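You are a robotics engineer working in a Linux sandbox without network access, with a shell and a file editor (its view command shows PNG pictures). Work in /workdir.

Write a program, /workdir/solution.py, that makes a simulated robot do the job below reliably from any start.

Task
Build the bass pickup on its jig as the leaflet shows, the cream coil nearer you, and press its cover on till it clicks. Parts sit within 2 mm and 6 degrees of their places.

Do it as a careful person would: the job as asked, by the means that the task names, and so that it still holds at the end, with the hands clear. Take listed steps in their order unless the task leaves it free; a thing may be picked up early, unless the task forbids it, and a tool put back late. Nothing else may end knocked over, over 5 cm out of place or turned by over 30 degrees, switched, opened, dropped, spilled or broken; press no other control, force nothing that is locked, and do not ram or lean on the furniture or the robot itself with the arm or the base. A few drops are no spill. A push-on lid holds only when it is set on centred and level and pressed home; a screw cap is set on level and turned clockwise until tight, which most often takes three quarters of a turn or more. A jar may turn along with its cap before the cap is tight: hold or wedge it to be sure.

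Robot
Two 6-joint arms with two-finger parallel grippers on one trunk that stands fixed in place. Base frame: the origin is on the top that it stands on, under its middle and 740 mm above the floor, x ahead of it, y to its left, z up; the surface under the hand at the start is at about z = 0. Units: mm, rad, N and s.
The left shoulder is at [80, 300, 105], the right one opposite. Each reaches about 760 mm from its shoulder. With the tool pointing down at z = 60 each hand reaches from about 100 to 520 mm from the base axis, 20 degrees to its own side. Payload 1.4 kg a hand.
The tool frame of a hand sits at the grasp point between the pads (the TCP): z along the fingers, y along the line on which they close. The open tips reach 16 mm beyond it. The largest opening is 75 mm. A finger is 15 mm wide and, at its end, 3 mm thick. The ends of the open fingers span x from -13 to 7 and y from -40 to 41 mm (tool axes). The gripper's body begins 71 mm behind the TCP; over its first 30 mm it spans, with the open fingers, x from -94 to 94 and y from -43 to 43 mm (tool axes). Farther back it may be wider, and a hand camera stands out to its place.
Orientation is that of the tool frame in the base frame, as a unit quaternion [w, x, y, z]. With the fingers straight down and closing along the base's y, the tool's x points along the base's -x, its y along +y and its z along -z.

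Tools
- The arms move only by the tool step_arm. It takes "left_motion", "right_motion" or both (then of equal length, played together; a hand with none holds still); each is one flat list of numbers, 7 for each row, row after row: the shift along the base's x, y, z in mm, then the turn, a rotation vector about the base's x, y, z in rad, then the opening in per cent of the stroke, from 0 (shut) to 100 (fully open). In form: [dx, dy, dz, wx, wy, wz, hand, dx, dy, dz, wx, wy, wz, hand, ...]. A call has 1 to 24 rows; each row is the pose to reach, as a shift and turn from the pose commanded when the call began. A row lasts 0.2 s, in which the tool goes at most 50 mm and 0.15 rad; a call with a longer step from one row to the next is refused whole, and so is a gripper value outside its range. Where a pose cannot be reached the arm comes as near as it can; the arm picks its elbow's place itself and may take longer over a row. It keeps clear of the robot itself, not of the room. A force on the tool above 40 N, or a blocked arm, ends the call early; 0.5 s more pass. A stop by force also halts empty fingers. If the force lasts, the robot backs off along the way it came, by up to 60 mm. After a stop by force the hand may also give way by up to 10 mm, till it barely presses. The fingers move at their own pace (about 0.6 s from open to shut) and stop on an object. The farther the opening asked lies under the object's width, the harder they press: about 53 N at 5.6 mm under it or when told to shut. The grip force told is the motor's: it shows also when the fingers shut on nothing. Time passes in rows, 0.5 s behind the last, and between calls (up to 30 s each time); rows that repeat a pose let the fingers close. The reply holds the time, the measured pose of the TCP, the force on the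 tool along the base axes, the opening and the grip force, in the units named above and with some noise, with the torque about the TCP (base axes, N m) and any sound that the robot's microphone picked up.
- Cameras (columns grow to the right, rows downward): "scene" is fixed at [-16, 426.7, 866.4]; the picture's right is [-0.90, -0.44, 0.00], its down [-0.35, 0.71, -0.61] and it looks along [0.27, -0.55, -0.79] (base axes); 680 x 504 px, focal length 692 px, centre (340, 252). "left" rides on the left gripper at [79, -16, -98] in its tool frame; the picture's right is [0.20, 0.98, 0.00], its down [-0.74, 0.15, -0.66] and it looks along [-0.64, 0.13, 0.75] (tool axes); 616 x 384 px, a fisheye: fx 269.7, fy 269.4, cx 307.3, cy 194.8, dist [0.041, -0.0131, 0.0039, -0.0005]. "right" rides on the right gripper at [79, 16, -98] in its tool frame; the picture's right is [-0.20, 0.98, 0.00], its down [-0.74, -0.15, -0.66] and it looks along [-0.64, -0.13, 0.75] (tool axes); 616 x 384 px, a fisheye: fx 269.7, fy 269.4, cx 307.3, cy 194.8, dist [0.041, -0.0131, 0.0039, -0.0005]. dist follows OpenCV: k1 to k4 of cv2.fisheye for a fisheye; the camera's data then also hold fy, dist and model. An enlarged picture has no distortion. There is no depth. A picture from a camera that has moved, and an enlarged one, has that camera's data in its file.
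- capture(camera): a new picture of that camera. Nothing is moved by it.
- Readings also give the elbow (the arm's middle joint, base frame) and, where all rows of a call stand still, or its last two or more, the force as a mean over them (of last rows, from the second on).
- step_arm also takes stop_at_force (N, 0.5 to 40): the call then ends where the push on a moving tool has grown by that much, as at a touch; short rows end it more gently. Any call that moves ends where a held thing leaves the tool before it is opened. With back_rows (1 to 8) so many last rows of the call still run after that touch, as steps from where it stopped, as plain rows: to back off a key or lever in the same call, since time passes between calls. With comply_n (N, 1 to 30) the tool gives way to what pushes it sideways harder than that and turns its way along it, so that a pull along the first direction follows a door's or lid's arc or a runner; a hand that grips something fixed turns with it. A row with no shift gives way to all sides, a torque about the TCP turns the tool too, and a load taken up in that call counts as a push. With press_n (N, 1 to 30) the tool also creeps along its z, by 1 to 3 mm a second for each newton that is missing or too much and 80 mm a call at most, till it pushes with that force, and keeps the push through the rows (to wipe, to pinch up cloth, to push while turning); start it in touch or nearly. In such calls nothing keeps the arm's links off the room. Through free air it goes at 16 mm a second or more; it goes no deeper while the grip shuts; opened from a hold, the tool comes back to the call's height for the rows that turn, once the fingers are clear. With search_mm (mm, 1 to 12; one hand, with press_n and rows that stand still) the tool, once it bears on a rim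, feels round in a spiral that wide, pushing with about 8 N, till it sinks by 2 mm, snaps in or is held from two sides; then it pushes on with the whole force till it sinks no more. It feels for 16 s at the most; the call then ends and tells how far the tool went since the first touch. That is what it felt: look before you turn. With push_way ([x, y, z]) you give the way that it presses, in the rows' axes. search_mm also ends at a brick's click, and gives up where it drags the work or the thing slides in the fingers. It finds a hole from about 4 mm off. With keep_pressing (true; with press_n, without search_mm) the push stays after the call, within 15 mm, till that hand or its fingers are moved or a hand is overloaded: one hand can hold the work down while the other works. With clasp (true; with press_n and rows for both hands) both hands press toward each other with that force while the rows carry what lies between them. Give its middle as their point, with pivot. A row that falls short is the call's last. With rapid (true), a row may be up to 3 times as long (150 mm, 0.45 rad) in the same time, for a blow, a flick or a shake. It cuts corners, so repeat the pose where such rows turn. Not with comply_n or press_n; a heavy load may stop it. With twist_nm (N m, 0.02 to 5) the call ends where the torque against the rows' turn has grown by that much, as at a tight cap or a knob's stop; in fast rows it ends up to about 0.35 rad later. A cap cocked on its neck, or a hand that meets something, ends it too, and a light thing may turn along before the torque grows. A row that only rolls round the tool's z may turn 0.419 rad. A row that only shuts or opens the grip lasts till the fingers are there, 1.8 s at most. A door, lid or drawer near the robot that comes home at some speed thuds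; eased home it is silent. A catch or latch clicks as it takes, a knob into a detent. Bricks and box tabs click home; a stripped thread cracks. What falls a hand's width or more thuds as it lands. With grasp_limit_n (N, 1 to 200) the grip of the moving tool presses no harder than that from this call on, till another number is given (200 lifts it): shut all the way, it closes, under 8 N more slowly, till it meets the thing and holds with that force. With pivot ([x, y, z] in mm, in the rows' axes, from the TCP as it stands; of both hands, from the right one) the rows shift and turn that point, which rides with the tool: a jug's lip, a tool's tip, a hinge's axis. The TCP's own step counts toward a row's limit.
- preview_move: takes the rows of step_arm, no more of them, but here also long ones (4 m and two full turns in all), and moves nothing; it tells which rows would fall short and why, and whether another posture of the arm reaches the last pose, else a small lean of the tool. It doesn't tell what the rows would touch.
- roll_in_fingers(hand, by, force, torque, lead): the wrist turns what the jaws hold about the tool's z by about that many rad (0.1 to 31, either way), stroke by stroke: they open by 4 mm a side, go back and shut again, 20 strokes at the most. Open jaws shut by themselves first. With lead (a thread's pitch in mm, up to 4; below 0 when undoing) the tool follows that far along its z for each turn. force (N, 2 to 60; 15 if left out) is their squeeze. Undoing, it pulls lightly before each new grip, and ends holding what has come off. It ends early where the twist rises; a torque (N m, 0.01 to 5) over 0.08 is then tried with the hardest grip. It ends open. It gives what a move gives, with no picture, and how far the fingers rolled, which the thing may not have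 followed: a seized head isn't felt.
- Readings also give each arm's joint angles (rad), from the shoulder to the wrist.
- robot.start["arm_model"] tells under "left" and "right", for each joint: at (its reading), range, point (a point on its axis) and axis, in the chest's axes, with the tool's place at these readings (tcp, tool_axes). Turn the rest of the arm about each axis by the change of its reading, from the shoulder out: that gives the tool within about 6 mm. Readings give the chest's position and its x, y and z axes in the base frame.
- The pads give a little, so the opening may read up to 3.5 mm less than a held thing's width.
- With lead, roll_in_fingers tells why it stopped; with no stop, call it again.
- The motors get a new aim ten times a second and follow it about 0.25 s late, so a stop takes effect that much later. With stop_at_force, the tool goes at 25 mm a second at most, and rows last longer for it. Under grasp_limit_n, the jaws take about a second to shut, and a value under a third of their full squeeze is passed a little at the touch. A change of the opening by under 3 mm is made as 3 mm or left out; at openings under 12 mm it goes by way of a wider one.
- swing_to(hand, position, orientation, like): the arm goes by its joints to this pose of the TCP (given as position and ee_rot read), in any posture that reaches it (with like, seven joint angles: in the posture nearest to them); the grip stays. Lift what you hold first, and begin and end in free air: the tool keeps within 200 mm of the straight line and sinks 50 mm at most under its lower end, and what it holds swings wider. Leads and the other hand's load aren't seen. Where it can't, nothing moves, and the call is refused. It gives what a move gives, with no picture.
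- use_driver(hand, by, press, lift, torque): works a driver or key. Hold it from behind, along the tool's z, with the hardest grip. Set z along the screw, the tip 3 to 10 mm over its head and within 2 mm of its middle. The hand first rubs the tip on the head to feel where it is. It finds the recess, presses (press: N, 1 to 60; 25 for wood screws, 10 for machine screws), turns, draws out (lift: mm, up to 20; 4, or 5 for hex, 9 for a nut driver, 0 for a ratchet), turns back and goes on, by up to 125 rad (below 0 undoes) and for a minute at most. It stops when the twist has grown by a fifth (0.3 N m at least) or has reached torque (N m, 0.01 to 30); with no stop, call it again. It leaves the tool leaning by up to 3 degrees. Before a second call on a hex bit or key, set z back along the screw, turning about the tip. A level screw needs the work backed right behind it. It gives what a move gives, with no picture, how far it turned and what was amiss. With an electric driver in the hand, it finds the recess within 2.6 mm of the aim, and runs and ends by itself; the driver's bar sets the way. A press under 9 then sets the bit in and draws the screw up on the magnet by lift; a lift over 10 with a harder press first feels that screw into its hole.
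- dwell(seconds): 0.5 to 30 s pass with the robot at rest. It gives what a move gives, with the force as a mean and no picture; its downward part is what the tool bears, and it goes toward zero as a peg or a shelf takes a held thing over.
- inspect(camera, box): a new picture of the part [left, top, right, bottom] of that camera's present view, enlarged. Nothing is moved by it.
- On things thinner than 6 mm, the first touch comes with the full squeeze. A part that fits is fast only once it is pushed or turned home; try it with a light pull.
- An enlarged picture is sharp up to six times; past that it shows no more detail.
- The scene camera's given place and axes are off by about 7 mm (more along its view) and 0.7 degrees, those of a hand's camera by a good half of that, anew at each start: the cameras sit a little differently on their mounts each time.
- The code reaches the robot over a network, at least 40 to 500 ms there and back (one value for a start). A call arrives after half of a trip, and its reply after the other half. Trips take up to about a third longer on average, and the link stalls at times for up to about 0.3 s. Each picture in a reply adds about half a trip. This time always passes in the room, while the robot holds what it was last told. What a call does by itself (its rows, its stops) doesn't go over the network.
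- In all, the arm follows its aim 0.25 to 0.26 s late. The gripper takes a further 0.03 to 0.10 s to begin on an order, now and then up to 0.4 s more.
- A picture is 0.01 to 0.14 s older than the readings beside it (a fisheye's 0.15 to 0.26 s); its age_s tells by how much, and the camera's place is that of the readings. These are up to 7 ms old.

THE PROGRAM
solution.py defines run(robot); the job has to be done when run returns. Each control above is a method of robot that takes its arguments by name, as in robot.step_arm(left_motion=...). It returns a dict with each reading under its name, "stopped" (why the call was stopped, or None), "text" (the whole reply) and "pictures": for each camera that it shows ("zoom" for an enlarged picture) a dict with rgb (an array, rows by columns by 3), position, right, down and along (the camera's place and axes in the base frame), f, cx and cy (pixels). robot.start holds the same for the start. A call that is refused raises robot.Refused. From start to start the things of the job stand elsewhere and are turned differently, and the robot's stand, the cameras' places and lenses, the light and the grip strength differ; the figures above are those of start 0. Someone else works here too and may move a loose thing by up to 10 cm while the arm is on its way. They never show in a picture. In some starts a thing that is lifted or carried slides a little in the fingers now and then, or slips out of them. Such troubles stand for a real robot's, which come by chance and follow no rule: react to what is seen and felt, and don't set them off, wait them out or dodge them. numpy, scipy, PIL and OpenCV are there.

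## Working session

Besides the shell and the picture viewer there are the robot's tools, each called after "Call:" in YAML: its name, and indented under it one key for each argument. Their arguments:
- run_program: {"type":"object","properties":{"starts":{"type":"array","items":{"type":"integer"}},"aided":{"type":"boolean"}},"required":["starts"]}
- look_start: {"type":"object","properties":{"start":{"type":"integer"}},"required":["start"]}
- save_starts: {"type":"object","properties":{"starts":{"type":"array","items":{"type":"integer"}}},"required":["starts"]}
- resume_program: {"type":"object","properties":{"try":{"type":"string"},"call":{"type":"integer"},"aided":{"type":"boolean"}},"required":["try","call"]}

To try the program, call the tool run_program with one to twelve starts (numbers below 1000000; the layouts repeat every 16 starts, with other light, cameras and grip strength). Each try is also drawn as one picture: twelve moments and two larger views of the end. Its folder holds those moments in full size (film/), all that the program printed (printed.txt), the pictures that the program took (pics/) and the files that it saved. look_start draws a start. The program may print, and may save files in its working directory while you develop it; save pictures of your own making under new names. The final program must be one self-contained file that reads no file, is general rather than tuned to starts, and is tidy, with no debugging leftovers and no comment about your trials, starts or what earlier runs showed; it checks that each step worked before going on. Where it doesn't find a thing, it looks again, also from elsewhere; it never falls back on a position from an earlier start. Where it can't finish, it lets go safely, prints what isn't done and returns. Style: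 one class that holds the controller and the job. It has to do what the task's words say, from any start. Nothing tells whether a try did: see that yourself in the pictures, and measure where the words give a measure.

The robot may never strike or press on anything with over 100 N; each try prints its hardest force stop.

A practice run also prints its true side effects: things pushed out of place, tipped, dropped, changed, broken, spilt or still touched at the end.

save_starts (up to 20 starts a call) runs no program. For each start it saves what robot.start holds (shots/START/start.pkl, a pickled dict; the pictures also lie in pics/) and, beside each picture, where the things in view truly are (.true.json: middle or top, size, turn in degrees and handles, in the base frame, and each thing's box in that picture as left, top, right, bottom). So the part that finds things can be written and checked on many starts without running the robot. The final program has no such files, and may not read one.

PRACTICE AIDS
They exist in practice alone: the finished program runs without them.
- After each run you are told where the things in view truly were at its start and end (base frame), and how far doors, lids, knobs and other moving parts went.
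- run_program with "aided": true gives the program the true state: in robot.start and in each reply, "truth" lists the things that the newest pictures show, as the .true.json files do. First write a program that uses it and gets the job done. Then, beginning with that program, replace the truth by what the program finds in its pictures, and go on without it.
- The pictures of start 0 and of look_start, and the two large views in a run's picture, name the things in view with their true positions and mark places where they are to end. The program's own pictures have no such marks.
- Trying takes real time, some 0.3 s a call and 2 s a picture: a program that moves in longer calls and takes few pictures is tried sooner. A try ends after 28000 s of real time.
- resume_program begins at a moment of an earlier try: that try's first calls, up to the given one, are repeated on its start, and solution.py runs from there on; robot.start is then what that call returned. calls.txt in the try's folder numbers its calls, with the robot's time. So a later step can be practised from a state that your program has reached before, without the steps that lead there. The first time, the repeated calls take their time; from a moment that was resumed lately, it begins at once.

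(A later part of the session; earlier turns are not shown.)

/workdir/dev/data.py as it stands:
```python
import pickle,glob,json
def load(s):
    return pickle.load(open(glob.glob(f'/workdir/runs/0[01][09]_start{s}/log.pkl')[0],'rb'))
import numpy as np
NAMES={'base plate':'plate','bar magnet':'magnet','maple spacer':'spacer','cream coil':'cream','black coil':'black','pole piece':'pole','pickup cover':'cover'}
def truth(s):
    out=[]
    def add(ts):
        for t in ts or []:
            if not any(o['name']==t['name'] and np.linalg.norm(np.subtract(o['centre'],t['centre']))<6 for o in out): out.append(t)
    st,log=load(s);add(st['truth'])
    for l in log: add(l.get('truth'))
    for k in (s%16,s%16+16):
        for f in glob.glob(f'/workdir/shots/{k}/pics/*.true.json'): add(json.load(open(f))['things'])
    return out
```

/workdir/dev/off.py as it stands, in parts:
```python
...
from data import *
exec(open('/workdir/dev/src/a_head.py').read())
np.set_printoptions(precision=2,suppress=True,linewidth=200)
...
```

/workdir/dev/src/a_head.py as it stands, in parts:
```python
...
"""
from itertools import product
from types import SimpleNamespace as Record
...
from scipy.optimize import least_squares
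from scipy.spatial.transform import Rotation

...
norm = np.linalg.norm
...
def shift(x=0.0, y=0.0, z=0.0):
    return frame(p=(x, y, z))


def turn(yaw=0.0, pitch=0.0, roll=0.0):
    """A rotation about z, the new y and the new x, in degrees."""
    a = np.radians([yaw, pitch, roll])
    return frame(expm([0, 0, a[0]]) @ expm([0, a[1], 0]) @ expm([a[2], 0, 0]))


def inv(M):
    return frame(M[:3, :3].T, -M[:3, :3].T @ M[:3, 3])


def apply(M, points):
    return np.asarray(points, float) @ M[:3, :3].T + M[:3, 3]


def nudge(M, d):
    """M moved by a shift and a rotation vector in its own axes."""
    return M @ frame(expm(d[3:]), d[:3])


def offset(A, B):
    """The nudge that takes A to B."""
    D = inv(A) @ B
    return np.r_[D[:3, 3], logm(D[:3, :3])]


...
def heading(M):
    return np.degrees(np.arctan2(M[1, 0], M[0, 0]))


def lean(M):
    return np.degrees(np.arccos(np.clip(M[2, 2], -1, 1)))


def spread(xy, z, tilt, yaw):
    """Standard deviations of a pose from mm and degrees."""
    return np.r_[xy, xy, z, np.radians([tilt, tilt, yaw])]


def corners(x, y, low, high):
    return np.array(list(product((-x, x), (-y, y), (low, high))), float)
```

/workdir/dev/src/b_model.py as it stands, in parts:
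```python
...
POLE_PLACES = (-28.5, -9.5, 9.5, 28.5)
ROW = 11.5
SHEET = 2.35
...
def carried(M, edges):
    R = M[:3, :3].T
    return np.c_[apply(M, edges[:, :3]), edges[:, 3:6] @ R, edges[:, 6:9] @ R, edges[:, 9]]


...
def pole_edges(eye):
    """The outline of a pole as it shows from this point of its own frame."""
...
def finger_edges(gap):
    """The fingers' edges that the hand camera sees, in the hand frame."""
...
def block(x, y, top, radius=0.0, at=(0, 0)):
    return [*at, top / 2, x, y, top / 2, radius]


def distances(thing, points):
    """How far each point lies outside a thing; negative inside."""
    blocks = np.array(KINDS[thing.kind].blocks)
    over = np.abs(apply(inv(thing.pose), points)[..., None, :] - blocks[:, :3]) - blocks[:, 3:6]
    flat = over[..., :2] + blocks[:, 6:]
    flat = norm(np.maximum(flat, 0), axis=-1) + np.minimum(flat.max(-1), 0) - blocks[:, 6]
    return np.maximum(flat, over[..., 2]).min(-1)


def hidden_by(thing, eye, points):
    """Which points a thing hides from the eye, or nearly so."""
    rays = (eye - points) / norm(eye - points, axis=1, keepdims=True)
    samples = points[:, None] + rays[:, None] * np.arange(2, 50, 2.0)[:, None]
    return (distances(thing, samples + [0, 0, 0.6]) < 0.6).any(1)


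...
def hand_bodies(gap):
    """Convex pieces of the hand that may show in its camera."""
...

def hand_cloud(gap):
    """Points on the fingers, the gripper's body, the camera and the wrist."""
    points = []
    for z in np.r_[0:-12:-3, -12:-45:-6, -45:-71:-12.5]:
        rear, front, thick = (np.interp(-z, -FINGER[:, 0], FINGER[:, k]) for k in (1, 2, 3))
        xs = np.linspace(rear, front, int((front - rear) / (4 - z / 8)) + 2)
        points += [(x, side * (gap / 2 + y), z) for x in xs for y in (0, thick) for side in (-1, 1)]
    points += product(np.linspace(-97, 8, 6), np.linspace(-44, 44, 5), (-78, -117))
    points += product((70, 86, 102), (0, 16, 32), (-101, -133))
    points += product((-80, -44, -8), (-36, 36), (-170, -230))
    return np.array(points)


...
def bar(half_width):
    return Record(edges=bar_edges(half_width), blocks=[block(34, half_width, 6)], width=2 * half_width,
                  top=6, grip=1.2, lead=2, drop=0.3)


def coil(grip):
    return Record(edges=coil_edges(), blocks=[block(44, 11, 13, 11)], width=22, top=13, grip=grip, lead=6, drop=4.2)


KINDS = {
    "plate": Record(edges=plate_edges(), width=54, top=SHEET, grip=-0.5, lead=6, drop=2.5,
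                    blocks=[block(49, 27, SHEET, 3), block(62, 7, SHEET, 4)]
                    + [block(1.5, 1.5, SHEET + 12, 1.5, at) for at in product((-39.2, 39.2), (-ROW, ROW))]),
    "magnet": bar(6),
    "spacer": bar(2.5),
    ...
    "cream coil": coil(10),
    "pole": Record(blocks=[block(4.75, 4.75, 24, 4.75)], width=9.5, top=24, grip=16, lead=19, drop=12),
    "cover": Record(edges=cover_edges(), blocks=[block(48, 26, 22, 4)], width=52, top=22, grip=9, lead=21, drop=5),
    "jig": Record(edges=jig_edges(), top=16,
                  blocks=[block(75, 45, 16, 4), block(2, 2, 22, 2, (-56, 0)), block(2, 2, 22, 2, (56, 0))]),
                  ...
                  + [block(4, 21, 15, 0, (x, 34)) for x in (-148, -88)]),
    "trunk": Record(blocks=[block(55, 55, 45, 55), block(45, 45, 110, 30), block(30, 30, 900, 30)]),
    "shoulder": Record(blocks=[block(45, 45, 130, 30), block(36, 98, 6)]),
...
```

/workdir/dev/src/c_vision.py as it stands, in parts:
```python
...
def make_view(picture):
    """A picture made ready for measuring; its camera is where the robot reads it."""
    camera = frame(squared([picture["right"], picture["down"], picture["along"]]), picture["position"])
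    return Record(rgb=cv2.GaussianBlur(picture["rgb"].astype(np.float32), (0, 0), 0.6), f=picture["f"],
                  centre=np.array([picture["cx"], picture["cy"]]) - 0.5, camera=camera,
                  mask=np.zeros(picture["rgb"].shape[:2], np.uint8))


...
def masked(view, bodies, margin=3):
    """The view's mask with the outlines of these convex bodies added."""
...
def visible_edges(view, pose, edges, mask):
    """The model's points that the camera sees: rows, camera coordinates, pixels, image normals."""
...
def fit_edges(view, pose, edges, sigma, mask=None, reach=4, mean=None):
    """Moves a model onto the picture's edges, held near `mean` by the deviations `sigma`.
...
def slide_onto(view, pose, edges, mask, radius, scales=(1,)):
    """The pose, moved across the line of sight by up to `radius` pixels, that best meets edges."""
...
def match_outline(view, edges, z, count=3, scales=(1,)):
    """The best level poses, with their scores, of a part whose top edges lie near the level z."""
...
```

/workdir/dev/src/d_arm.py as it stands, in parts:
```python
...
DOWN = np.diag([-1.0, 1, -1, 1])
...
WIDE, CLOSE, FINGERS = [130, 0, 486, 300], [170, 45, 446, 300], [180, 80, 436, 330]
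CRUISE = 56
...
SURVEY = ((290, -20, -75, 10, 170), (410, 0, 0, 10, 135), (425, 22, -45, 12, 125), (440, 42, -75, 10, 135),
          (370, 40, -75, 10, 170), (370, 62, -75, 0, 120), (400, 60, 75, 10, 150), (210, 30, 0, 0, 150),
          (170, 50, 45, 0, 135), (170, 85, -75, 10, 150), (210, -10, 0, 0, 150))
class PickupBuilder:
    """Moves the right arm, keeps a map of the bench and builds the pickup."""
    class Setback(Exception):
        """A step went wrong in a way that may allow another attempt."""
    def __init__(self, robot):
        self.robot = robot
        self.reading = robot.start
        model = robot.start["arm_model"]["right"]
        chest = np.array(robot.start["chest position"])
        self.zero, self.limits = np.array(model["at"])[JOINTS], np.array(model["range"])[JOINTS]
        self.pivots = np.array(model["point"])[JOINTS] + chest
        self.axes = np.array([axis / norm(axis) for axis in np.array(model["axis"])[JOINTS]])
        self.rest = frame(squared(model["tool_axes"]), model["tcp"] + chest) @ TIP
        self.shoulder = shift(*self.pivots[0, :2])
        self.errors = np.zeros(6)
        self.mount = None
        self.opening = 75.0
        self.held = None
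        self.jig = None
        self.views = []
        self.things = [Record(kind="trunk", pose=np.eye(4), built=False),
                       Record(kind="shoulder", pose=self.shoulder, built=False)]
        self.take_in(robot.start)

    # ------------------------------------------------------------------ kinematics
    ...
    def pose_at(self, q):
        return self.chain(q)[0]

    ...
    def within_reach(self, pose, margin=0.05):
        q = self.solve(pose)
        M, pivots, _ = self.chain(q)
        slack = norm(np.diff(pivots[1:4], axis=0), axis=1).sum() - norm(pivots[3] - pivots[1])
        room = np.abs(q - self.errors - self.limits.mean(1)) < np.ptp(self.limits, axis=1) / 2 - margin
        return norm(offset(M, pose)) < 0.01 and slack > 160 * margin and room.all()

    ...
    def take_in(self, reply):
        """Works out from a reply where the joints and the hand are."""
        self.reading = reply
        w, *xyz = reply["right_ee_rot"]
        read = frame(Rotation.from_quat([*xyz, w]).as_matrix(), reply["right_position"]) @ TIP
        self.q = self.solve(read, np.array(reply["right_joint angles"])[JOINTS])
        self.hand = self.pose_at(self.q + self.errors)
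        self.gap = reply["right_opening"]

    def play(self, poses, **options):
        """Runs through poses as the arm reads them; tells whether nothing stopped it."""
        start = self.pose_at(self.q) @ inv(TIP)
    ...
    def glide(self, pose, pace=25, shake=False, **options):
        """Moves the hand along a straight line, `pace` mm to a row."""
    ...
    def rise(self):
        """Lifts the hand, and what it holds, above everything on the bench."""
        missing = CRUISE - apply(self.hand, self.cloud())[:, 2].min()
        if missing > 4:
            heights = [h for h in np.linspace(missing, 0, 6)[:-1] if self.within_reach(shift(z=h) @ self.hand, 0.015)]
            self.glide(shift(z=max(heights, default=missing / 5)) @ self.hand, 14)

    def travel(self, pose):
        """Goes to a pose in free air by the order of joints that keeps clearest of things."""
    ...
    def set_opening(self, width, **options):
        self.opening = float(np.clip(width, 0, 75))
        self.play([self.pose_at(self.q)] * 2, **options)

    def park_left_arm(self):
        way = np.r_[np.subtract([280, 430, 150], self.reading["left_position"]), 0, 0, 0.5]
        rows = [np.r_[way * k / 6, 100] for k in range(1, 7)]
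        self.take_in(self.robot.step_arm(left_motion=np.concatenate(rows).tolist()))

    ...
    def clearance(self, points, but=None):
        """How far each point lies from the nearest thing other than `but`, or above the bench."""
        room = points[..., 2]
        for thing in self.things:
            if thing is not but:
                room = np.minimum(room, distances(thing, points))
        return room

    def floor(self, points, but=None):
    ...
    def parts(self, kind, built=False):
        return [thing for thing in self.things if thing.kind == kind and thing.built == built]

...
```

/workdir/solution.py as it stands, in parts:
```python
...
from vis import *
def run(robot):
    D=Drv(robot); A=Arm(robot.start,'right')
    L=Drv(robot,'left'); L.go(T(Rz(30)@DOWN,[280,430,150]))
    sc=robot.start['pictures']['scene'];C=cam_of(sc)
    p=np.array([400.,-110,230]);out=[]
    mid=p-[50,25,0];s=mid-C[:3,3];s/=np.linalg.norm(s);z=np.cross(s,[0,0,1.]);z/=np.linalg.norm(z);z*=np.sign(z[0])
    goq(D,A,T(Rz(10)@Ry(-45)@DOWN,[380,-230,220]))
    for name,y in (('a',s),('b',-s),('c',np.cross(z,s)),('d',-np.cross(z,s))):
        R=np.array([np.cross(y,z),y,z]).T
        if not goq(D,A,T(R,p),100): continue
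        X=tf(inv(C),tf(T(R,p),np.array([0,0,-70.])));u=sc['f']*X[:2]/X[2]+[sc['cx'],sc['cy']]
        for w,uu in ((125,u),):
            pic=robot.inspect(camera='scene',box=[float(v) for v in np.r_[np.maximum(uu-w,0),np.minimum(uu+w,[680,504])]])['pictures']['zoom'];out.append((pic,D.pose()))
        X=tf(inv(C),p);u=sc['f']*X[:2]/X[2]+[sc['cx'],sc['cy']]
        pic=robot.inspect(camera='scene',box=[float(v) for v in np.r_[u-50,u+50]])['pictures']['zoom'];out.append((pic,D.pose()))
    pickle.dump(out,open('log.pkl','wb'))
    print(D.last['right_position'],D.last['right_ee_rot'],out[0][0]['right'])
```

```bash
cd /workdir; python3 - <<'E'
s=open('dev/src/b_model.py').read()
s=s.replace("np.arange(2, 50, 2.0)","np.arange(2, 80, 2.5)")
s=s.replace('''    "trunk":''','''    "bench": Record(blocks=[block(2000, 2000, 50)]),
    "trunk":''')
open('dev/src/b_model.py','w').write(s)
s=open('dev/src/d_arm.py').read()
s=s.replace('''        self.mount = None
''','')
s=s.replace('''        self.things = [Record(kind="trunk", pose=np.eye(4), built=False),
                       Record(kind="shoulder", pose=self.shoulder, built=False)]
        self.take_in(robot.start)
''','''        self.things = [new_thing("bench", shift(z=-50)), new_thing("trunk", np.eye(4)),
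                       new_thing("shoulder", self.shoulder)]
        self.ground = [self.shoulder[:2, 3]]
        self.take_in(robot.start)
        self.mount = inv(self.hand) @ make_view(robot.start["pictures"]["right"]).camera
''')
s=s.replace('''        """How far each point lies from the nearest thing other than `but`, or above the bench."""
        room = points[..., 2]
        for thing in self.things:
            if thing is not but:
                room = np.minimum(room, distances(thing, points))
        return room
''','''        """How far each point lies from the nearest thing other than `but`."""
        return np.min([distances(thing, points) for thing in self.things if thing is not but], axis=0)
''')
s=s.replace('''        self.gap = reply["right_opening"]
''','''        self.gap = reply["right_opening"]
        if self.held:
            self.held.pose = self.hand @ self.held.grasp
''')
open('dev/src/d_arm.py','w').write(s)
s=open('dev/src/b_model.py').read()
s=s.replace('''def distances(thing, points):''','''def new_thing(kind, pose):
    return Record(kind=kind, pose=pose, built=False, grasp=None, failed=[])


def distances(thing, points):''')
open('dev/src/b_model.py','w').write(s)
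E
cat > dev/src/e_see.py <<'E'
    # ---------------------------------------------------------------------- seeing

    def look(self, box=WIDE):
        view = make_view(self.robot.inspect(camera="right", box=box)["pictures"]["zoom"])
        view.q, view.gap = self.q, self.gap
        self.set_camera(view)
        self.seen(view)  #D
        return view

    def set_camera(self, view):
        """Gives a view its camera's pose, and masks the hand out of it."""
        hand = self.pose_at(view.q + self.errors)
        view.camera, view.mask = hand @ self.mount, np.zeros_like(view.mask)
        view.mask = masked(view, [apply(hand, body) for body in hand_bodies(view.gap)])

    def open_edges(self, view, part):
        """The edges of a part that no other thing hides in a view."""
        eye = view.camera[:3, 3]
        edges = pole_edges(apply(inv(part.pose), eye)) if part.kind == "pole" else KINDS[part.kind].edges
        for thing in self.things:
            if thing is not part and norm(thing.pose[:2, 3] - part.pose[:2, 3]) < 170 and thing.kind != "bench":
                edges = edges[~hidden_by(thing, eye, apply(part.pose, edges[:, :3]))]
        return edges

    def fit(self, view, part, sigma, reach=4):
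        fit = fit_edges(view, part.pose, self.open_edges(view, part), sigma, reach=reach)
        self.fitted(view, part, fit)  #D
        return fit

    def survey(self):
        self.set_opening(0)
        self.views = []
        for radius, bearing, yaw, tilt, z in SURVEY:
            self.travel(self.shoulder @ turn(bearing) @ shift(radius, 0, z) @ turn(0, -tilt) @ turn(yaw) @ DOWN)
            self.views.append(self.look())

    def find_jig(self):
        edges, options = KINDS["jig"].edges, []
        for view in self.views:
            for score, pose in match_outline(view, edges, 16, 1, (0.95, 1.02)):
                fit = fit_edges(view, pose, edges, spread(10, 10, 4, 5), reach=9)
                if fit.share > 0.8 and fit.count > 90:
                    options.append((score * fit.share * fit.count, fit.pose))
        if not options:
            raise self.Setback("the jig was not found")
        pose = max(options, key=lambda option: option[0])[1]
        self.jig = new_thing("jig", shift(*pose[:2, 3]) @ turn(heading(pose) % 180 - 180))

    def see_fingers(self):
        """Where the camera sees the fingers: their pose in its frame and a weight, for each opening."""
        mount, sights = self.mount, []
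        for width in (75, 15, 0):
            self.set_opening(width)
            view = self.look(FINGERS)
            view.camera, view.mask = mount, np.zeros_like(view.mask)
            edges = finger_edges(self.gap if width else -2.22)
            pose = np.eye(4) if sights else slide_onto(view, np.eye(4), edges, view.mask, 60, np.arange(0.88, 1.13, 0.02))
            fit = fit_edges(view, pose, edges, spread(4, 4, 0.4, 0.4), reach=3 if sights else 6)
            self.note("fingers", fit.share)  #D
            mount = inv(fit.pose) @ mount
            sights.append((inv(mount), weight_of(4 * fit.information, spread(0.03, 0.03, 0.05, 0.05))))
        return sights

    def calibrate(self):
        """Finds the joints' errors, the camera's place on the hand and the jig's pose together."""
        views, edges = list(self.views), KINDS["jig"].edges
        jig, mount = self.jig.pose, self.mount
        for out, z, yaw, pitch, roll in ((25, 80, -45, 0, 0), (25, 65, 0, 0, 0), (10, 65, 45, -15, 0),
                                         (15, 65, 90, 0, 0), (15, 65, 130, 0, -10), (-45, 62, 20, 0, 0)):
            pose = shift(*jig[:2, 3], z) @ turn(yaw) @ shift(out) @ turn(0, pitch, roll) @ DOWN
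            if self.within_reach(pose):
                self.travel(pose)
                views.append(self.look())
        fingers = self.see_fingers()

        def model(x):
            return np.r_[0, x[:5]], nudge(mount, x[5:11]), nudge(jig, [*x[11:13], 0, 0, 0, x[13]])

        def misfit(x):
            errors, camera, pose = model(x)
            return np.concatenate([W @ offset(self.pose_at(q + errors) @ camera @ seen, pose) for q, seen, W in sights]
                                  + [W @ offset(camera @ seen, np.eye(4)) for seen, W in fingers]
                                  + [x[:5] / np.radians([0.4, 1, 1.3, 1.3, 3]), x[5:8] / 5, x[8:11] / 0.006])

        x = np.zeros(14)
        for rough in (True, False):
            sights = []
            for view in views:
                pose = self.jig.pose
                if len(visible_edges(view, pose, edges, view.mask)[0]) > 100:
                    pose = slide_onto(view, pose, edges, view.mask, 44, (0.95, 1, 1.05)) if rough else pose
                    fit = fit_edges(view, pose, edges, spread(10, 10, 4, 5), reach=9 if rough else 3)
                    if fit.share > 0.8:
                        sights.append((view.q, inv(view.camera) @ fit.pose,
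                                       weight_of(fit.information, spread(0.6, 0.4, 0.15, 0.15))))
            if len(sights) < 4:
                raise self.Setback("the jig showed in too few pictures to calibrate the arm")
            x = least_squares(misfit, x, x_scale="jac", loss="soft_l1").x
            self.errors, self.mount, self.jig.pose = model(x)
            for view in views:
                self.set_camera(view)
        self.note("cal", len(sights), np.degrees(x[:5]), x[5:8], self.jig.pose[:2, 3], np.std(misfit(x)))  #D
        self.things.append(self.jig)
        self.take_in(self.reading)

    def sight_build(self, view):
        """The move that takes the jig and the parts built on it to where a view shows them."""
        hand = shift(*(view.camera @ inv(self.mount))[:3, 3])
        group = [thing for thing in self.things if thing is self.jig or thing.built and thing.kind != "pole"]
        edges = np.vstack([carried(inv(hand) @ thing.pose, self.open_edges(view, thing)) for thing in group])
        fit = fit_edges(view, hand, edges, spread(2, 0.8, 0.3, 0.4), reach=6)
        self.fitted(view, None, fit, edges)  #D
        if fit.share < 0.45:
            raise self.Setback("the jig does not show where it was")
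        return fit.pose @ inv(hand)

    def sight_held(self, view):
        """Measures anew how the held part lies in the fingers, allowing that it has slid."""
        part = self.held
        steady = np.r_[0.4, 0.15, 0.2, np.radians([0.6, 0.3, 0.3])]
        fits = [self.fit(view, part, steady, 3)]
        if fits[0].share < 0.8:
            loose = np.r_[4, 0.2, 3, np.radians([1, 8, 0.4])]
            fits += [self.fit(view, part, loose, reach) for reach in (6, 12)]
            fits[0].share += 0.08
        fit = max(fits, key=lambda fit: fit.share)
        if fit.share < 0.4:
            raise self.Setback(f"the {part.kind} does not show in the fingers")
        part.pose, part.grasp = fit.pose, inv(self.hand) @ fit.pose

E
cat >> dev/src/c_vision.py <<'E'


def weight_of(information, floor):
    """A matrix that whitens a pose's misfit, which is never trusted beyond the deviations `floor`."""
    variance = np.linalg.inv(information + np.eye(6) * 1e-3) + np.diag(floor ** 2)
    return np.linalg.cholesky(np.linalg.inv(variance)).T
E
cat > dev/src/g_job.py <<'E'
    # -------------------------------------------------------------------- planning

    def awkwardness(self, hand, gap, part):
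        """A cost for a hand that is near other things, or over ground that has not been seen clear."""
        cloud = hand_cloud(gap)
        points = apply(shift(z=1.5) @ hand, cloud)
        near = [thing for thing in self.things if thing is not part
                and (thing.kind in ("bench", "mat") or norm(thing.pose[:2, 3] - hand[:2, 3]) < 240)]
        room = np.array([(distances(thing, points) + 0.07 * cloud[:, 2]).min() for thing in near])
        sides = ConvexHull(self.ground).equations
        outside = (points[:, :2] @ sides[:, :2].T + sides[:, 2]).max(1) - 0.4 * points[:, 2]
        return (np.exp((1 - np.maximum(room, -2)) / 1.5) + 10 * np.maximum(-room, 0)).sum() \
            + (max(outside.max(), 0) / 20) ** 2 + ((180 - lean(hand)) / 16) ** 2

    def grasps(self, part):
        """The ways to take a part: its pose in the hand, the yaws that it allows, and a cost."""
        kind = KINDS[part.kind]
        if part.kind == "pole" and lean(part.pose) > 45:
            for tilt in (-70, -62, -55, -48, 55, 62):
                dip = 5.6 * np.cos(np.radians(tilt)) - 3.9
                yield inv(shift(dip * np.sign(-tilt), 0, 17.5) @ turn(0, -tilt) @ DOWN), 0
            return
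        for tilt, along in product((0, 10, 18, 25, 32, 39, -10, -20, -28), (0,) if part.kind == "pole" else (0, -9, 9, -18, 18)):
            dip = 0 if part.kind == "pole" else 5.6 * abs(np.sin(np.radians(tilt)))
            yield inv(shift(along, 0, kind.grip + dip) @ turn(0, -tilt) @ DOWN), (along / kind.leeway) ** 2

    def alike(self, kind, pose):
        """The poses in which a part looks the same."""
        if kind == "pole" and lean(pose) > 45:
            level = shift(*apply(pose, (0, 0, 12))) @ turn(np.degrees(np.arctan2(pose[1, 2], pose[0, 2])))
            return [level @ turn(yaw, 90) @ turn(spin) @ shift(z=-12) for yaw in (0, 180) for spin in (0, 180)]
        return [pose @ turn(yaw) for yaw in range(0, 360, 15 if kind == "pole" else 180)]

    def best_reachable(self, options, rise):
        """The cheapest of (cost, hand pose, ...) that the arm reaches, and from above."""
        for option in sorted(options, key=lambda option: option[0]):
            hand = option[1]
            if self.within_reach(hand) and self.within_reach(shift(z=rise) @ hand, 0.02):
                return option
        return None

    def plan_release(self, part, grasp, seat):
        """A cost, the hand's pose with the part seated, that pose of the part, and the height to let go at."""
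        kind, options = KINDS[part.kind], []
        gap = max(kind.width + 6, 12.5)
        fingers = hand_cloud(gap)
        for pose in self.alike(part.kind, seat):
            hand = pose @ inv(grasp)
            if self.within_reach(hand):
                lifts = np.arange(0, kind.drop + 0.01, kind.drop / 12)
                points = apply(hand, fingers) + lifts[:, None, None] * [0, 0, 1]
                free = self.clearance(points, part).min(1) > -0.05
                lift = lifts[free.argmax()] if free.any() else kind.drop
                options.append((self.awkwardness(shift(z=lift) @ hand, gap, part) + lift / 3, hand, pose, lift))
        return self.best_reachable(options, kind.lead + 12)

    def plan_pick(self, part, seat):
        """The hand's pose in the part's frame and its opening for the best way to its seat."""
        kind, options = KINDS[part.kind], []
        for grasp, cost in self.grasps(part):
            for pose, spare in product(self.alike(part.kind, part.pose), (16, 8)):
                hand, gap = pose @ inv(grasp), kind.width + spare
                if hand[2, 2] < -0.5:
                    repeats = sum(norm(offset(inv(part.pose) @ hand, old) * [1, 1, 1, 40, 40, 40]) < 8 for old in part.failed)
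                    options.append((cost + 4 * repeats + (spare < 16), hand, gap, grasp))
        releases, best = {}, (np.inf,)
        for cost, hand, gap, grasp in sorted(options, key=lambda option: option[0] + ((180 - lean(option[1])) / 16) ** 2):
            if cost + ((180 - lean(hand)) / 16) ** 2 > best[0]:
                break
            if self.within_reach(hand) and self.within_reach(shift(z=CRUISE - hand[2, 3]) @ hand, 0.02):
                cost += self.awkwardness(hand, gap, part)
                if cost < best[0]:
                    if id(grasp) not in releases:
                        releases[id(grasp)] = self.plan_release(part, grasp, seat)
                    if releases[id(grasp)] and cost + releases[id(grasp)][0] < best[0]:
                        best = (cost + releases[id(grasp)][0], hand, gap, grasp)
        if best[0] == np.inf:
            raise self.Setback(f"no grasp of the {part.kind} is within reach")
        self.note("plan", best[0], 180 - lean(best[1]), heading(best[1] @ DOWN), best[2], releases[id(best[3])][3])  #D
        part.pose = best[1] @ best[3]
        return inv(best[3]), best[2]

    # -------------------------------------------------------------------- handling

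    def check_grip(self):
        if self.held and self.gap < KINDS[self.held.kind].width - 4.2:
            raise self.Setback(f"the {self.held.kind} slipped out of the fingers")

    def track(self, part, rough):
        """Corrects a loose part's pose from a new picture."""
        view = self.look(WIDE if rough else CLOSE)
        sigma = spread(4, 2, 2, 4) if rough else spread(1.5, 1, 1, 1.5)
        if part.kind == "pole":
            sigma = spread(3, 0.3, 0.1, 0.1)
        fit = self.fit(view, part, sigma, 9 if rough else 4)
        if fit.share < 0.5:
            raise self.Setback(f"the {part.kind} is not where it was seen")
        part.pose = fit.pose

    def pick(self, part, seat):
        kind = KINDS[part.kind]
        grip, self.opening = self.plan_pick(part, seat)
        hand = part.pose @ grip
        self.travel(shift(z=max(CRUISE - hand[2, 3], 25)) @ hand)
        self.track(part, True)
        part.failed.append(grip)
        self.glide(shift(z=min(kind.top - kind.grip, 8) + 6) @ part.pose @ grip, 15)
        self.track(part, False)
        self.glide(shift(z=min(kind.top - kind.grip, 8) + 3) @ part.pose @ grip, 15)
        for _ in range(3):
            free = self.glide(part.pose @ grip, 5, stop_at_force=4)
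            miss = offset(self.hand, part.pose @ grip)
            self.note("down", miss[:3], self.reading["right_wrist_force"])  #D
            if not free or np.abs(miss[:3]).max() < 0.5:
                break
        self.set_opening(0, grasp_limit_n=kind.squeeze)
        self.note("grip", self.gap, self.reading["right_grip_force"])  #D
        if not kind.width - 3.8 < self.gap < kind.width + 0.7:
            raise self.Setback(f"the fingers did not close on the {part.kind}")
        seen = inv(self.hand) @ part.pose
        middle = apply(seen, (0, 0, kind.grip))
        pitch = np.degrees(np.arctan2(-seen[0, 2], -seen[2, 2]))
        part.grasp = shift(middle[0], 0, middle[2]) @ DOWN @ turn(0, -pitch) @ shift(z=-kind.grip)
        self.note("grasp", offset(part.grasp, seen) * [1, 1, 1, 57, 57, 57])  #D
        self.held = part
        self.take_in(self.reading)
        self.sight_held(self.look(CLOSE))

    def aim(self, host, local):
        """From a new picture, the pose that the held part has to reach."""
        self.check_grip()
        view = self.look(WIDE if host is self.jig else CLOSE)
        self.sight_held(view)
        drift = self.sight_build(view)
        if host is self.jig:
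            return drift @ host.pose @ local
        view.camera = inv(drift) @ view.camera
        fit = self.fit(view, host, spread(0.25, 0.05, 0.05, 0.25), 2)
        return drift @ fit.pose @ local

    def place(self, part, host, local):
        kind = KINDS[part.kind]
        plan = self.plan_release(part, part.grasp, host.pose @ local)
        if not plan:
            raise self.Setback(f"the {part.kind} cannot be brought to its seat as it is held")
        _, hand, pose, lift = plan
        local = inv(host.pose) @ pose
        self.travel(shift(z=max(kind.lead + 12, CRUISE - pose[2, 3])) @ hand)
        ends = corners(*kind.blocks[0][3:5], 0, 0)
        for attempt in range(5):
            seat = self.aim(host, local)
            miss = np.abs(apply(inv(seat) @ part.pose, ends) - ends)[:, :2].max()
            self.note("aim", offset(seat, part.pose) * [1, 1, 1, 57, 57, 57], miss)  #D
            if attempt and miss < 0.4:
                break
            self.glide(shift(z=kind.lead + 4) @ seat @ inv(part.grasp), 12, shake=True)

        def height():
            self.note("at", offset(seat, part.pose) * [1, 1, 1, 57, 57, 57], lift, self.reading["right_wrist_force"])  #D
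            return part.pose[2, 3] - seat[2, 3] - lift

        goal = shift(z=lift) @ seat @ inv(part.grasp)
        self.glide(shift(z=-2.5) @ goal, 3, stop_at_force=4)
        for radius in (1.2, 2.2):
            if height() < 0.6:
                break
            self.wiggle(radius)
        self.experiment(part, host, local, seat, lift)  #D
        self.let_go()

    def wiggle(self, radius):
        """Circles under a light push, so that the held part finds its way in."""
        start = self.pose_at(self.q)
        sizes = radius * np.minimum(1, np.minimum(np.arange(1, 21) / 4, np.arange(19, -1, -1) / 7))
        self.play([shift(size * np.cos(k), size * np.sin(k)) @ start for k, size in enumerate(sizes)],
                  press_n=3, push_way=[0, 0, -1])

    def let_go(self):
        width = KINDS[self.held.kind].width
        self.held = None
        self.set_opening(max(width + 6, 12.5))
        self.glide(shift(z=22) @ self.hand, 6)

    def check_seat(self, part, host, local):
        """Looks whether a part that was let go sits in its place."""
        view = self.look(CLOSE)
        view.camera = inv(self.sight_build(view)) @ view.camera
        seat = part.pose = host.pose @ local
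        sigma = spread(0.3, 3, 0.3, 0.1) if part.kind == "pole" else spread(1, 1.5, 1.5, 1)
        fit = self.fit(view, part, sigma, 6)
        part.pose = fit.pose
        self.note("SEAT", offset(seat, part.pose) * [1, 1, 1, 57, 57, 57], fit.share, fit.count)  #D
        part.built = True
        part.pose = shift(z=seat[2, 3] - part.pose[2, 3]) @ shift(*part.pose[:3, 3]) @ turn(heading(part.pose))

    def press_cover(self, cover):
        self.opening = 0
        hand = cover.pose @ shift(z=22) @ turn(180) @ DOWN
        self.travel(shift(z=18) @ hand)
        self.glide(shift(z=8) @ hand, 10)
        self.glide(shift(z=-3) @ hand, 4, stop_at_force=4)
        self.note("touch", offset(hand, self.hand))  #D
        for force in (12, 20, 28):
            self.play([self.pose_at(self.q)] * 5, press_n=force)
            self.note("press", force, offset(hand, self.hand), self.reading["right_wrist_force"])  #D
            if "click" in self.reading["text"]:
                break
        self.glide(shift(z=25) @ hand, 8)

    # --------------------------------------------------------------------- the job

    def build(self, kind, host, local):
        part = self.choose(kind)
        self.note("==", kind, part.pose[:3, 3], lean(part.pose))  #D
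        self.pick(part, host.pose @ local)
        self.place(part, host, local)
        self.check_seat(part, host, local)
        return part

    def run(self):
        self.park_left_arm()
        self.survey()
        self.find_jig()
        self.calibrate()
        self.find_parts()
        plate = self.build("plate", self.jig, shift(z=16))
        self.build("magnet", plate, shift(z=SHEET))
        for y in (19.5, -19.5):
            self.build("spacer", plate, shift(0, y, SHEET))
        coils = [self.build(kind, plate, shift(0, y, SHEET + 6)) for kind, y in (("black coil", ROW), ("cream coil", -ROW))]
        for coil, x in product(coils, POLE_PLACES):
            self.build("pole", coil, shift(x, 0, -6))
        cover = self.build("cover", plate, shift(z=SHEET))
        self.press_cover(cover)
        self.rise()
E
cat > dev/src/f_find.py <<'E'
    def choose(self, kind):
        return min(self.parts(kind), key=lambda part: norm(part.pose[:2, 3] - self.jig.pose[:2, 3]))

E
cat > dev/src/z_dev.py <<'E'


import sys, pickle, time, traceback, os
sys.path.insert(0, '/workdir/dev')
np.set_printoptions(precision=2, suppress=True, linewidth=200)


class Counter:
    def __init__(s, r): s.r = r; s.n = 0; s.start = r.start; s.Refused = r.Refused
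    def __getattr__(s, k):
        f = getattr(s.r, k)
        def g(**kw):
            s.n += 1
            return f(**kw)
        return g


class Dev(PickupBuilder):
    def __init__(s, robot):
        s.rec = []; s.out = open('notes.txt', 'w'); s.npic = 0
        super().__init__(Counter(robot))
    def note(s, *a):
        f = lambda x: '%.2f' % x if isinstance(x, (float, np.floating)) else str(np.round(x, 2)) if isinstance(x, (np.ndarray, list)) else str(x)
        print('%d' % s.robot.n, *map(f, a), file=s.out, flush=True)
    def odd(s, options):
        ex = [l for l in s.reading['text'].split('\n') if not l.startswith(('t:', 'left_', 'right_', 'chest', 'right joints allow', 'left joints allow'))]
        if ex or s.reading['stopped']: s.note('!!', s.reading['stopped'], ' / '.join(ex)[:170])
    def seen(s, view):
        view.n = s.robot.n
        s.rec.append(dict(n=view.n, q=view.q, gap=view.gap, camera=view.camera, f=view.f, centre=view.centre, fits=[], held=s.held.kind if s.held else None,
                          things=[(t.kind, t.pose, t.built) for t in s.things]))
    def fitted(s, view, part, fit, edges=None):
        for r in s.rec[::-1]:
            if r['n'] == view.n:
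                r['fits'].append((part.kind if part else 'build', view.camera, part.pose if part else None, fit.pose, fit.share, fit.count,
                                  (edges if part is None else s.open_edges(view, part)).astype(np.float32))); break
        if view.n == s.robot.n: s.note('  fit', part.kind if part else 'build', fit.share, fit.count, *([offset(part.pose, fit.pose) * [1, 1, 1, 57, 57, 57]] if part else []))
    def save(s):
        pickle.dump(dict(rec=s.rec, errors=s.errors, mount=s.mount, jig=s.jig and s.jig.pose, start={k: v for k, v in s.robot.start.items()},
                         things=[(t.kind, t.pose, t.built) for t in s.things]), open('log.pkl', 'wb'))


exec(open('/workdir/dev/hook.py').read())


def run(robot):
    d = Hook(robot)
    try:
        d.run()
    except Exception:
        print(traceback.format_exc()[-500:]); d.note(traceback.format_exc()[-600:])
    d.note('END t', d.reading['t']); d.save()
E
cat > dev/hook.py <<'E'
NAMES={'base plate':'plate','bar magnet':'magnet','maple spacer':'spacer','cream coil':'cream coil','black coil':'black coil','pole piece':'pole','pickup cover':'cover','pickup parts board':'mat'}
def true_things(s):
    out=[]
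    for t in pickle.load(open('/workdir/dev/truth.pkl','rb'))[32+s%16]:
        if t['name'] in NAMES:
            k=NAMES[t['name']];c=np.array(t['centre']);P=shift(c[0],c[1],t['foot_top_z'][0])@turn(t['yaw'])
            if k=='pole' and c[2]<6: P=shift(c[0],c[1],4.75)@turn(t['yaw'],90)@shift(z=-12)
            out.append(new_thing(k,P))
    return out
class Hook(Dev):
    def find_parts(s):
        s.save()
        n=int(os.getcwd().split('start')[-1]);L=true_things(n);s.things+=L
        for t in L+[s.jig]:
            x,y=KINDS[t.kind].blocks[0][3:5];s.ground+=list(apply(t.pose,corners(x+5,y+5,0,0))[:,:2])
        for t in L:
            if t.kind not in('mat','pole'):
                V=[v for v in s.views if len(visible_edges(v,t.pose,KINDS[t.kind].edges,v.mask)[0])>.5*(KINDS[t.kind].edges[:,9]==0).sum()]
                F=[fit_edges(v,slide_onto(v,t.pose,KINDS[t.kind].edges,v.mask,10),KINDS[t.kind].edges,spread(5,3,8 if t.kind=='plate' else 1,4),reach=6) for v in V]
                if F:
                    f=max(F,key=lambda f:f.share*f.count);s.note('init',t.kind,f.share,offset(t.pose,f.pose)*[1,1,1,57,57,57]);t.pose=f.pose
    def experiment(s,part,host,local,seat,lift):
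        s.note('at',offset(seat,part.pose)*[1,1,1,57,57,57],lift,s.reading['right_wrist_force'])
        try:
            seat=s.aim(host,local);s.note('vis',offset(seat,part.pose)*[1,1,1,57,57,57])
        except s.Setback as e: s.note(e)
E
cat > dev/build.py <<'E'
import sys,glob,re
mode=sys.argv[1] if len(sys.argv)>1 else 'dev'
F=sorted(glob.glob('/workdir/dev/src/[a-y]_*.py'));s=''.join(open(f).read() for f in F)
if mode=='dev': s+=open('/workdir/dev/src/z_dev.py').read().replace("exec(open('/workdir/dev/hook.py').read())",open('/workdir/dev/hook.py').read())
else: s=''.join(l for l in s.splitlines(True) if not l.rstrip().endswith('#D'))+'\n\ndef run(robot):\n    PickupBuilder(robot).run()\n'
open(sys.argv[2] if len(sys.argv)>2 else '/workdir/solution.py','w').write(s);compile(s,'solution','exec');print(mode,s.count('\n'),'lines')
E
python3 - <<'E'
s=open('/workdir/dev/src/a_head.py').read()
s=s.replace("from scipy.spatial.transform","from scipy.spatial import ConvexHull\nfrom scipy.spatial.transform")
s=s.replace("from itertools import product","from functools import lru_cache\nfrom itertools import product")
open('/workdir/dev/src/a_head.py','w').write(s)
s=open('/workdir/dev/src/b_model.py').read()
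s=s.replace("def hand_cloud(gap):","@lru_cache\ndef hand_cloud(gap):")
s=s.replace("lead=2, drop=0.3)","lead=2, drop=0.3, leeway=12, squeeze=35)")
s=s.replace("width=22, top=13, grip=grip, lead=6, drop=4.2)","width=22,\n                  top=13, grip=grip, lead=6, drop=4.2, leeway=12, squeeze=35)")
s=s.replace("lead=6, drop=2.5,","lead=6, drop=2.5, leeway=8, squeeze=45,")
s=s.replace("width=9.5, top=24, grip=16, lead=19, drop=12)","width=9.5,\n                   top=24, grip=16, lead=19, drop=12, leeway=1, squeeze=30)")
s=s.replace("width=52, top=22, grip=9, lead=21, drop=5)","width=52,\n                    top=22, grip=9, lead=21, drop=5, leeway=12, squeeze=25)")
open('/workdir/dev/src/b_model.py','w').write(s)
E
python3 dev/build.py dev
cat > dev/sim.py <<'E'
# offline helpers: a builder without a robot
import sys,os,subprocess,glob,json;sys.path.insert(0,'/workdir/dev')
subprocess.run(['python3','/workdir/dev/build.py','dev','/tmp/sol_dev.py'],stdout=subprocess.DEVNULL);exec(compile(open('/tmp/sol_dev.py').read(),'/tmp/sol_dev.py','exec'))
import data
os.chdir('/tmp')
class Fake:
    Refused=Exception
    def __init__(s,st): s.start=st
def offline(st):
    b=Hook(Fake(st));b.out=sys.stdout;return b
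E
cat > /tmp/p.py <<'E'
exec(open('/workdir/dev/sim.py').read())
CAL=pickle.load(open('/workdir/dev/t4.pkl','rb'))
for s in range(16):
    st,_=data.load(32+s);b=offline(st);b.note=lambda *a:None;b.jig=new_thing('jig',shift(*CAL[32+s][2][:2,3])@turn(heading(CAL[32+s][2])%180-180));L=true_things(s);b.things+=L+[b.jig]
    for t in L+[b.jig]:
        x,y=KINDS[t.kind].blocks[0][3:5];b.ground+=list(apply(t.pose,corners(x+5,y+5,0,0))[:,:2])
    foot=max(b.jig.pose[0,3]+270,433)
    leaf=lambda H,g:(lambda P:((foot-P[:,0])*.8+P[:,2]*.6)[(P[:,1]>-350)&(P[:,1]<150)].min(initial=99))(apply(H,hand_cloud(g)))
    if s==15:
        for radius,bearing,yaw,tilt,z in SURVEY:
            H=b.shoulder@turn(bearing)@shift(radius,0,z)@turn(0,-tilt)@turn(yaw)@DOWN;print(b.within_reach(H),'%.0f %.0f'%(leaf(H,0),b.clearance(apply(H,hand_cloud(0))).min()),end=' | ')
        print()
    o=[];t0=time.time()
    def do(kind,host,local):
        p=b.choose(kind);xy=p.pose[:2,3].astype(int)
        try:
            g,gap=b.plan_pick(p,host.pose@local);H=p.pose@g;r=b.plan_release(p,inv(g),host.pose@local);c=b.awkwardness(H,gap,p)
            if c>2.5 or r[0]>4 or leaf(H,gap)<15: o.append('%s%s t%.0f c%.1f/%.1f L%.0f lift%.1f'%(kind[:5],xy,180-lean(H),c,r[0],leaf(H,gap),r[3]))
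        except b.Setback as e: o.append('%s%s NONE'%(kind,xy))
        p.pose=host.pose@local;p.built=True;return p
    plate=do('plate',b.jig,shift(z=16));do('magnet',plate,shift(z=SHEET))
    for y in(19.5,-19.5): do('spacer',plate,shift(0,y,SHEET))
    C=[do(k,plate,shift(0,y,SHEET+6)) for k,y in(('black coil',ROW),('cream coil',-ROW))]
    for c,x in product(C,POLE_PLACES): do('pole',c,shift(x,0,-6))
    do('cover',plate,shift(z=SHEET));print(s,'%.0fs'%(time.time()-t0),' | '.join(o),flush=True)
E
timeout 550 python3 /tmp/p.py
```

```text
dev 1117 lines
0 17s pole[410 130] t25 c2.7/5.1 L65 lift6.0
1 18s 
2 19s pole[491   7] t20 c1.6/4.4 L37 lift5.0
3 17s space[ 509 -114] t0 c0.0/0.6 L12 lift0.0 | pole[ 282 -180] t42 c7.8/14.4 L99 lift11.0
4 19s plate[439  87] t20 c50.3/2.4 L23 lift0.4 | pole[519 -84] t10 c0.6/3.0 L10 lift4.0
5 17s plate[482  85] t32 c4.0/4.9 L18 lift0.6
6 19s 
7 17s pole[ 434 -337] t35 c6.5/16.4 L70 lift8.0
8 19s pole[482  73] t32 c4.0/6.9 L54 lift7.0
9 17s pole[506  68] t32 c4.0/6.9 L31 lift7.0 | pole[ 493 -253] t35 c44.5/16.9 L27 lift8.0
10 20s plate[133   7] t10 c5.1/1.3 L99 lift0.6
11 20s plate[461 -58] t10 c49.5/1.3 L26 lift0.6
12 18s plate[ 454 -231] t10 c49.6/1.3 L2 lift0.6 | pole[288  77] t35 c5.6/17.2 L99 lift12.0
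13 20s plate[266  16] t32 c38.8/4.9 L99 lift0.6 | pole[521 -99] t10 c0.6/2.5 L6 lift4.0 | pole[524 -58] t10 c0.5/3.0 L4 lift4.0 | pole[508  30] t25 c2.6/5.1 L18 lift6.0
14 19s pole[ 467 -139] t0 c0.1/2.2 L10 lift3.0
True 99 145 | True 38 118 | True 44 100 | True 97 102 | True 99 137 | True 99 99 | True 99 120 | True 99 118 | True 99 85 | True 99 85 | True 99 118 | 
15 21s black[  8 -88] t10 c5.4/0.4 L99 lift0.0 | cream[ 416 -259] t0 c0.0/1.7 L3 lift3.2 | pole[424 -78] t0 c0.0/2.1 L5 lift3.0
```

Call:
run_program:
  starts: [49,56]

```text
start 49: the program ran to its end; ended at 610 s after 372 calls; force stops 0; side effects: none; picture: runs/013_start49/film.png
truly, at the start (base frame, mm): base plate middle [165.0, -193.0, 7.0], turned 61.0 degrees; bar magnet middle [374.0, -14.0, 18.0], turned -90.0 degrees; maple spacer middle [463.0, -132.0, 18.0], turned -90.0 degrees; maple spacer middle [429.0, -132.0, 18.0], turned -90.0 degrees; cream coil middle [294.0, -21.0, 7.0], turned -15.0 degrees; black coil middle [135.0, -39.0, 7.0], turned 60.0 degrees; pole piece middle [498.0, -358.0, 12.0], turned -159.0 degrees; pole piece middle [394.0, 81.0, 12.0], turned -177.0 degrees; pole piece middle [508.0, -114.0, 12.0], turned 28.0 degrees; pole piece middle [501.0, -215.0, 12.0], turned 53.0 degrees; pole piece middle [503.0, -183.0, 12.0], turned 107.0 degrees; pole piece middle [377.0, -354.0, 12.0], turned 8.0 degrees; pole piece middle [189.0, -58.0, 12.0], turned 77.0 degrees; pole piece middle [319.0, -273.0, 12.0], turned 10.0 degrees; pickup cover middle [190.0, -335.0, 11.0], turned -44.0 degrees; guitar polish bottle middle [399.0, -468.0, 45.0], turned -90.0 degrees
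truly, at the end (base frame, mm): base plate middle [267.0, -132.0, 25.0], turned 90.0 degrees; bar magnet middle [267.0, -133.0, 23.0], turned -90.0 degrees; maple spacer middle [247.0, -132.0, 23.0], turned -90.0 degrees; maple spacer middle [287.0, -133.0, 23.0], turned 90.0 degrees; cream coil middle [256.0, -132.0, 32.0], turned -90.0 degrees; black coil middle [306.0, -134.0, 29.0], turned -89.0 degrees; pole piece middle [504.0, -373.0, 5.0], turned -160.0 degrees; pole piece middle [255.0, -142.0, 32.0], turned -102.0 degrees; pole piece middle [278.0, -161.0, 32.0], turned 121.0 degrees; pole piece middle [255.0, -123.0, 32.0], turned -30.0 degrees; pole piece middle [277.0, -142.0, 32.0], turned 15.0 degrees; pole piece middle [256.0, -104.0, 32.0], turned 14.0 degrees; pole piece middle [277.0, -104.0, 32.0], turned -90.0 degrees; pole piece middle [277.0, -123.0, 32.0], turned 15.0 degrees; pickup cover middle [190.0, -335.0, 11.0], turned -44.0 degrees; soundhole humidifier middle [458.0, -468.0, 37.0], turned -90.0 degrees
  File "solution.py", line 1114, in run
    d.run()
    ~~~~~^^
  File "solution.py", line 1036, in run
    self.build("pole", coil, shift(x, 0, -6))
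    ~~~~~~~~~~^^^^^^^^^^^^^^^^^^^^^^^^^^^^^^^
  File "solution.py", line 1019, in build
    self.pick(part, host.pose @ local)
    ~~~~~~~~~^^^^^^^^^^^^^^^^^^^^^^^^^
  File "solution.py", line 923, in pick
    raise self.Setback(f"the fingers did not close on the {part.kind}")
<run_path>.PickupBuilder.Setback: the fingers did not close on the pole

start 56: the program ran to its end; ended at 71 s after 46 calls; force stops 0; side effects: none; picture: runs/013_start56/film.png
truly, at the start (base frame, mm): base plate middle [150.0, 15.0, 7.0], turned -56.0 degrees; bar magnet middle [374.0, -14.0, 18.0], turned -90.0 degrees; maple spacer middle [463.0, -132.0, 18.0], turned -90.0 degrees; maple spacer middle [429.0, -132.0, 18.0], turned -90.0 degrees; cream coil middle [241.0, 28.0, 7.0], turned -33.0 degrees; black coil middle [175.0, -79.0, 7.0], turned 29.0 degrees; pole piece middle [175.0, -140.0, 12.0], turned -127.0 degrees; pole piece middle [502.0, -302.0, 12.0], turned 126.0 degrees; pole piece middle [246.0, -267.0, 12.0], turned -49.0 degrees; pole piece middle [495.0, -80.0, 12.0], turned 32.0 degrees; pole piece middle [325.0, -245.0, 12.0], turned 10.0 degrees; pole piece middle [482.0, 73.0, 12.0], turned 46.0 degrees; pole piece middle [489.0, -21.0, 12.0], turned 100.0 degrees; pole piece middle [134.0, -207.0, 12.0], turned 131.0 degrees; pickup cover middle [187.0, -340.0, 11.0], turned 174.0 degrees; guitar polish bottle middle [399.0, -468.0, 45.0], turned -90.0 degrees
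truly, at the end (base frame, mm): base plate middle [150.0, 15.0, 7.0], turned -56.0 degrees; bar magnet middle [374.0, -14.0, 18.0], turned -90.0 degrees; maple spacer middle [463.0, -132.0, 18.0], turned -90.0 degrees; maple spacer middle [429.0, -132.0, 18.0], turned -90.0 degrees; cream coil middle [241.0, 28.0, 7.0], turned -33.0 degrees; black coil middle [175.0, -79.0, 7.0], turned 29.0 degrees; pole piece middle [502.0, -302.0, 12.0], turned 126.0 degrees; pole piece middle [495.0, -80.0, 12.0], turned 32.0 degrees; pole piece middle [325.0, -245.0, 12.0], turned 10.0 degrees; pole piece middle [482.0, 73.0, 12.0], turned 46.0 degrees; pole piece middle [489.0, -21.0, 12.0], turned 100.0 degrees; pole piece middle [134.0, -207.0, 12.0], turned 131.0 degrees; pickup cover middle [187.0, -340.0, 11.0], turned 174.0 degrees; short tone bar middle [279.0, 593.0, 7.0], turned 0.0 degrees; tail block middle [227.0, 635.0, 25.0], turned -90.0 degrees; long tone bar middle [451.0, 555.0, 7.0], turned 0.0 degrees
   ~~~~~^^
  File "solution.py", line 1030, in run
    plate = self.build("plate", self.jig, shift(z=16))
  File "solution.py", line 1019, in build
    self.pick(part, host.pose @ local)
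    ~~~~~~~~~^^^^^^^^^^^^^^^^^^^^^^^^^
  File "solution.py", line 912, in pick
    self.track(part, False)
    ~~~~~~~~~~^^^^^^^^^^^^^
  File "solution.py", line 901, in track
    raise self.Setback(f"the {part.kind} is not where it was seen")
<run_path>.PickupBuilder.Setback: the plate is not where it was seen
```

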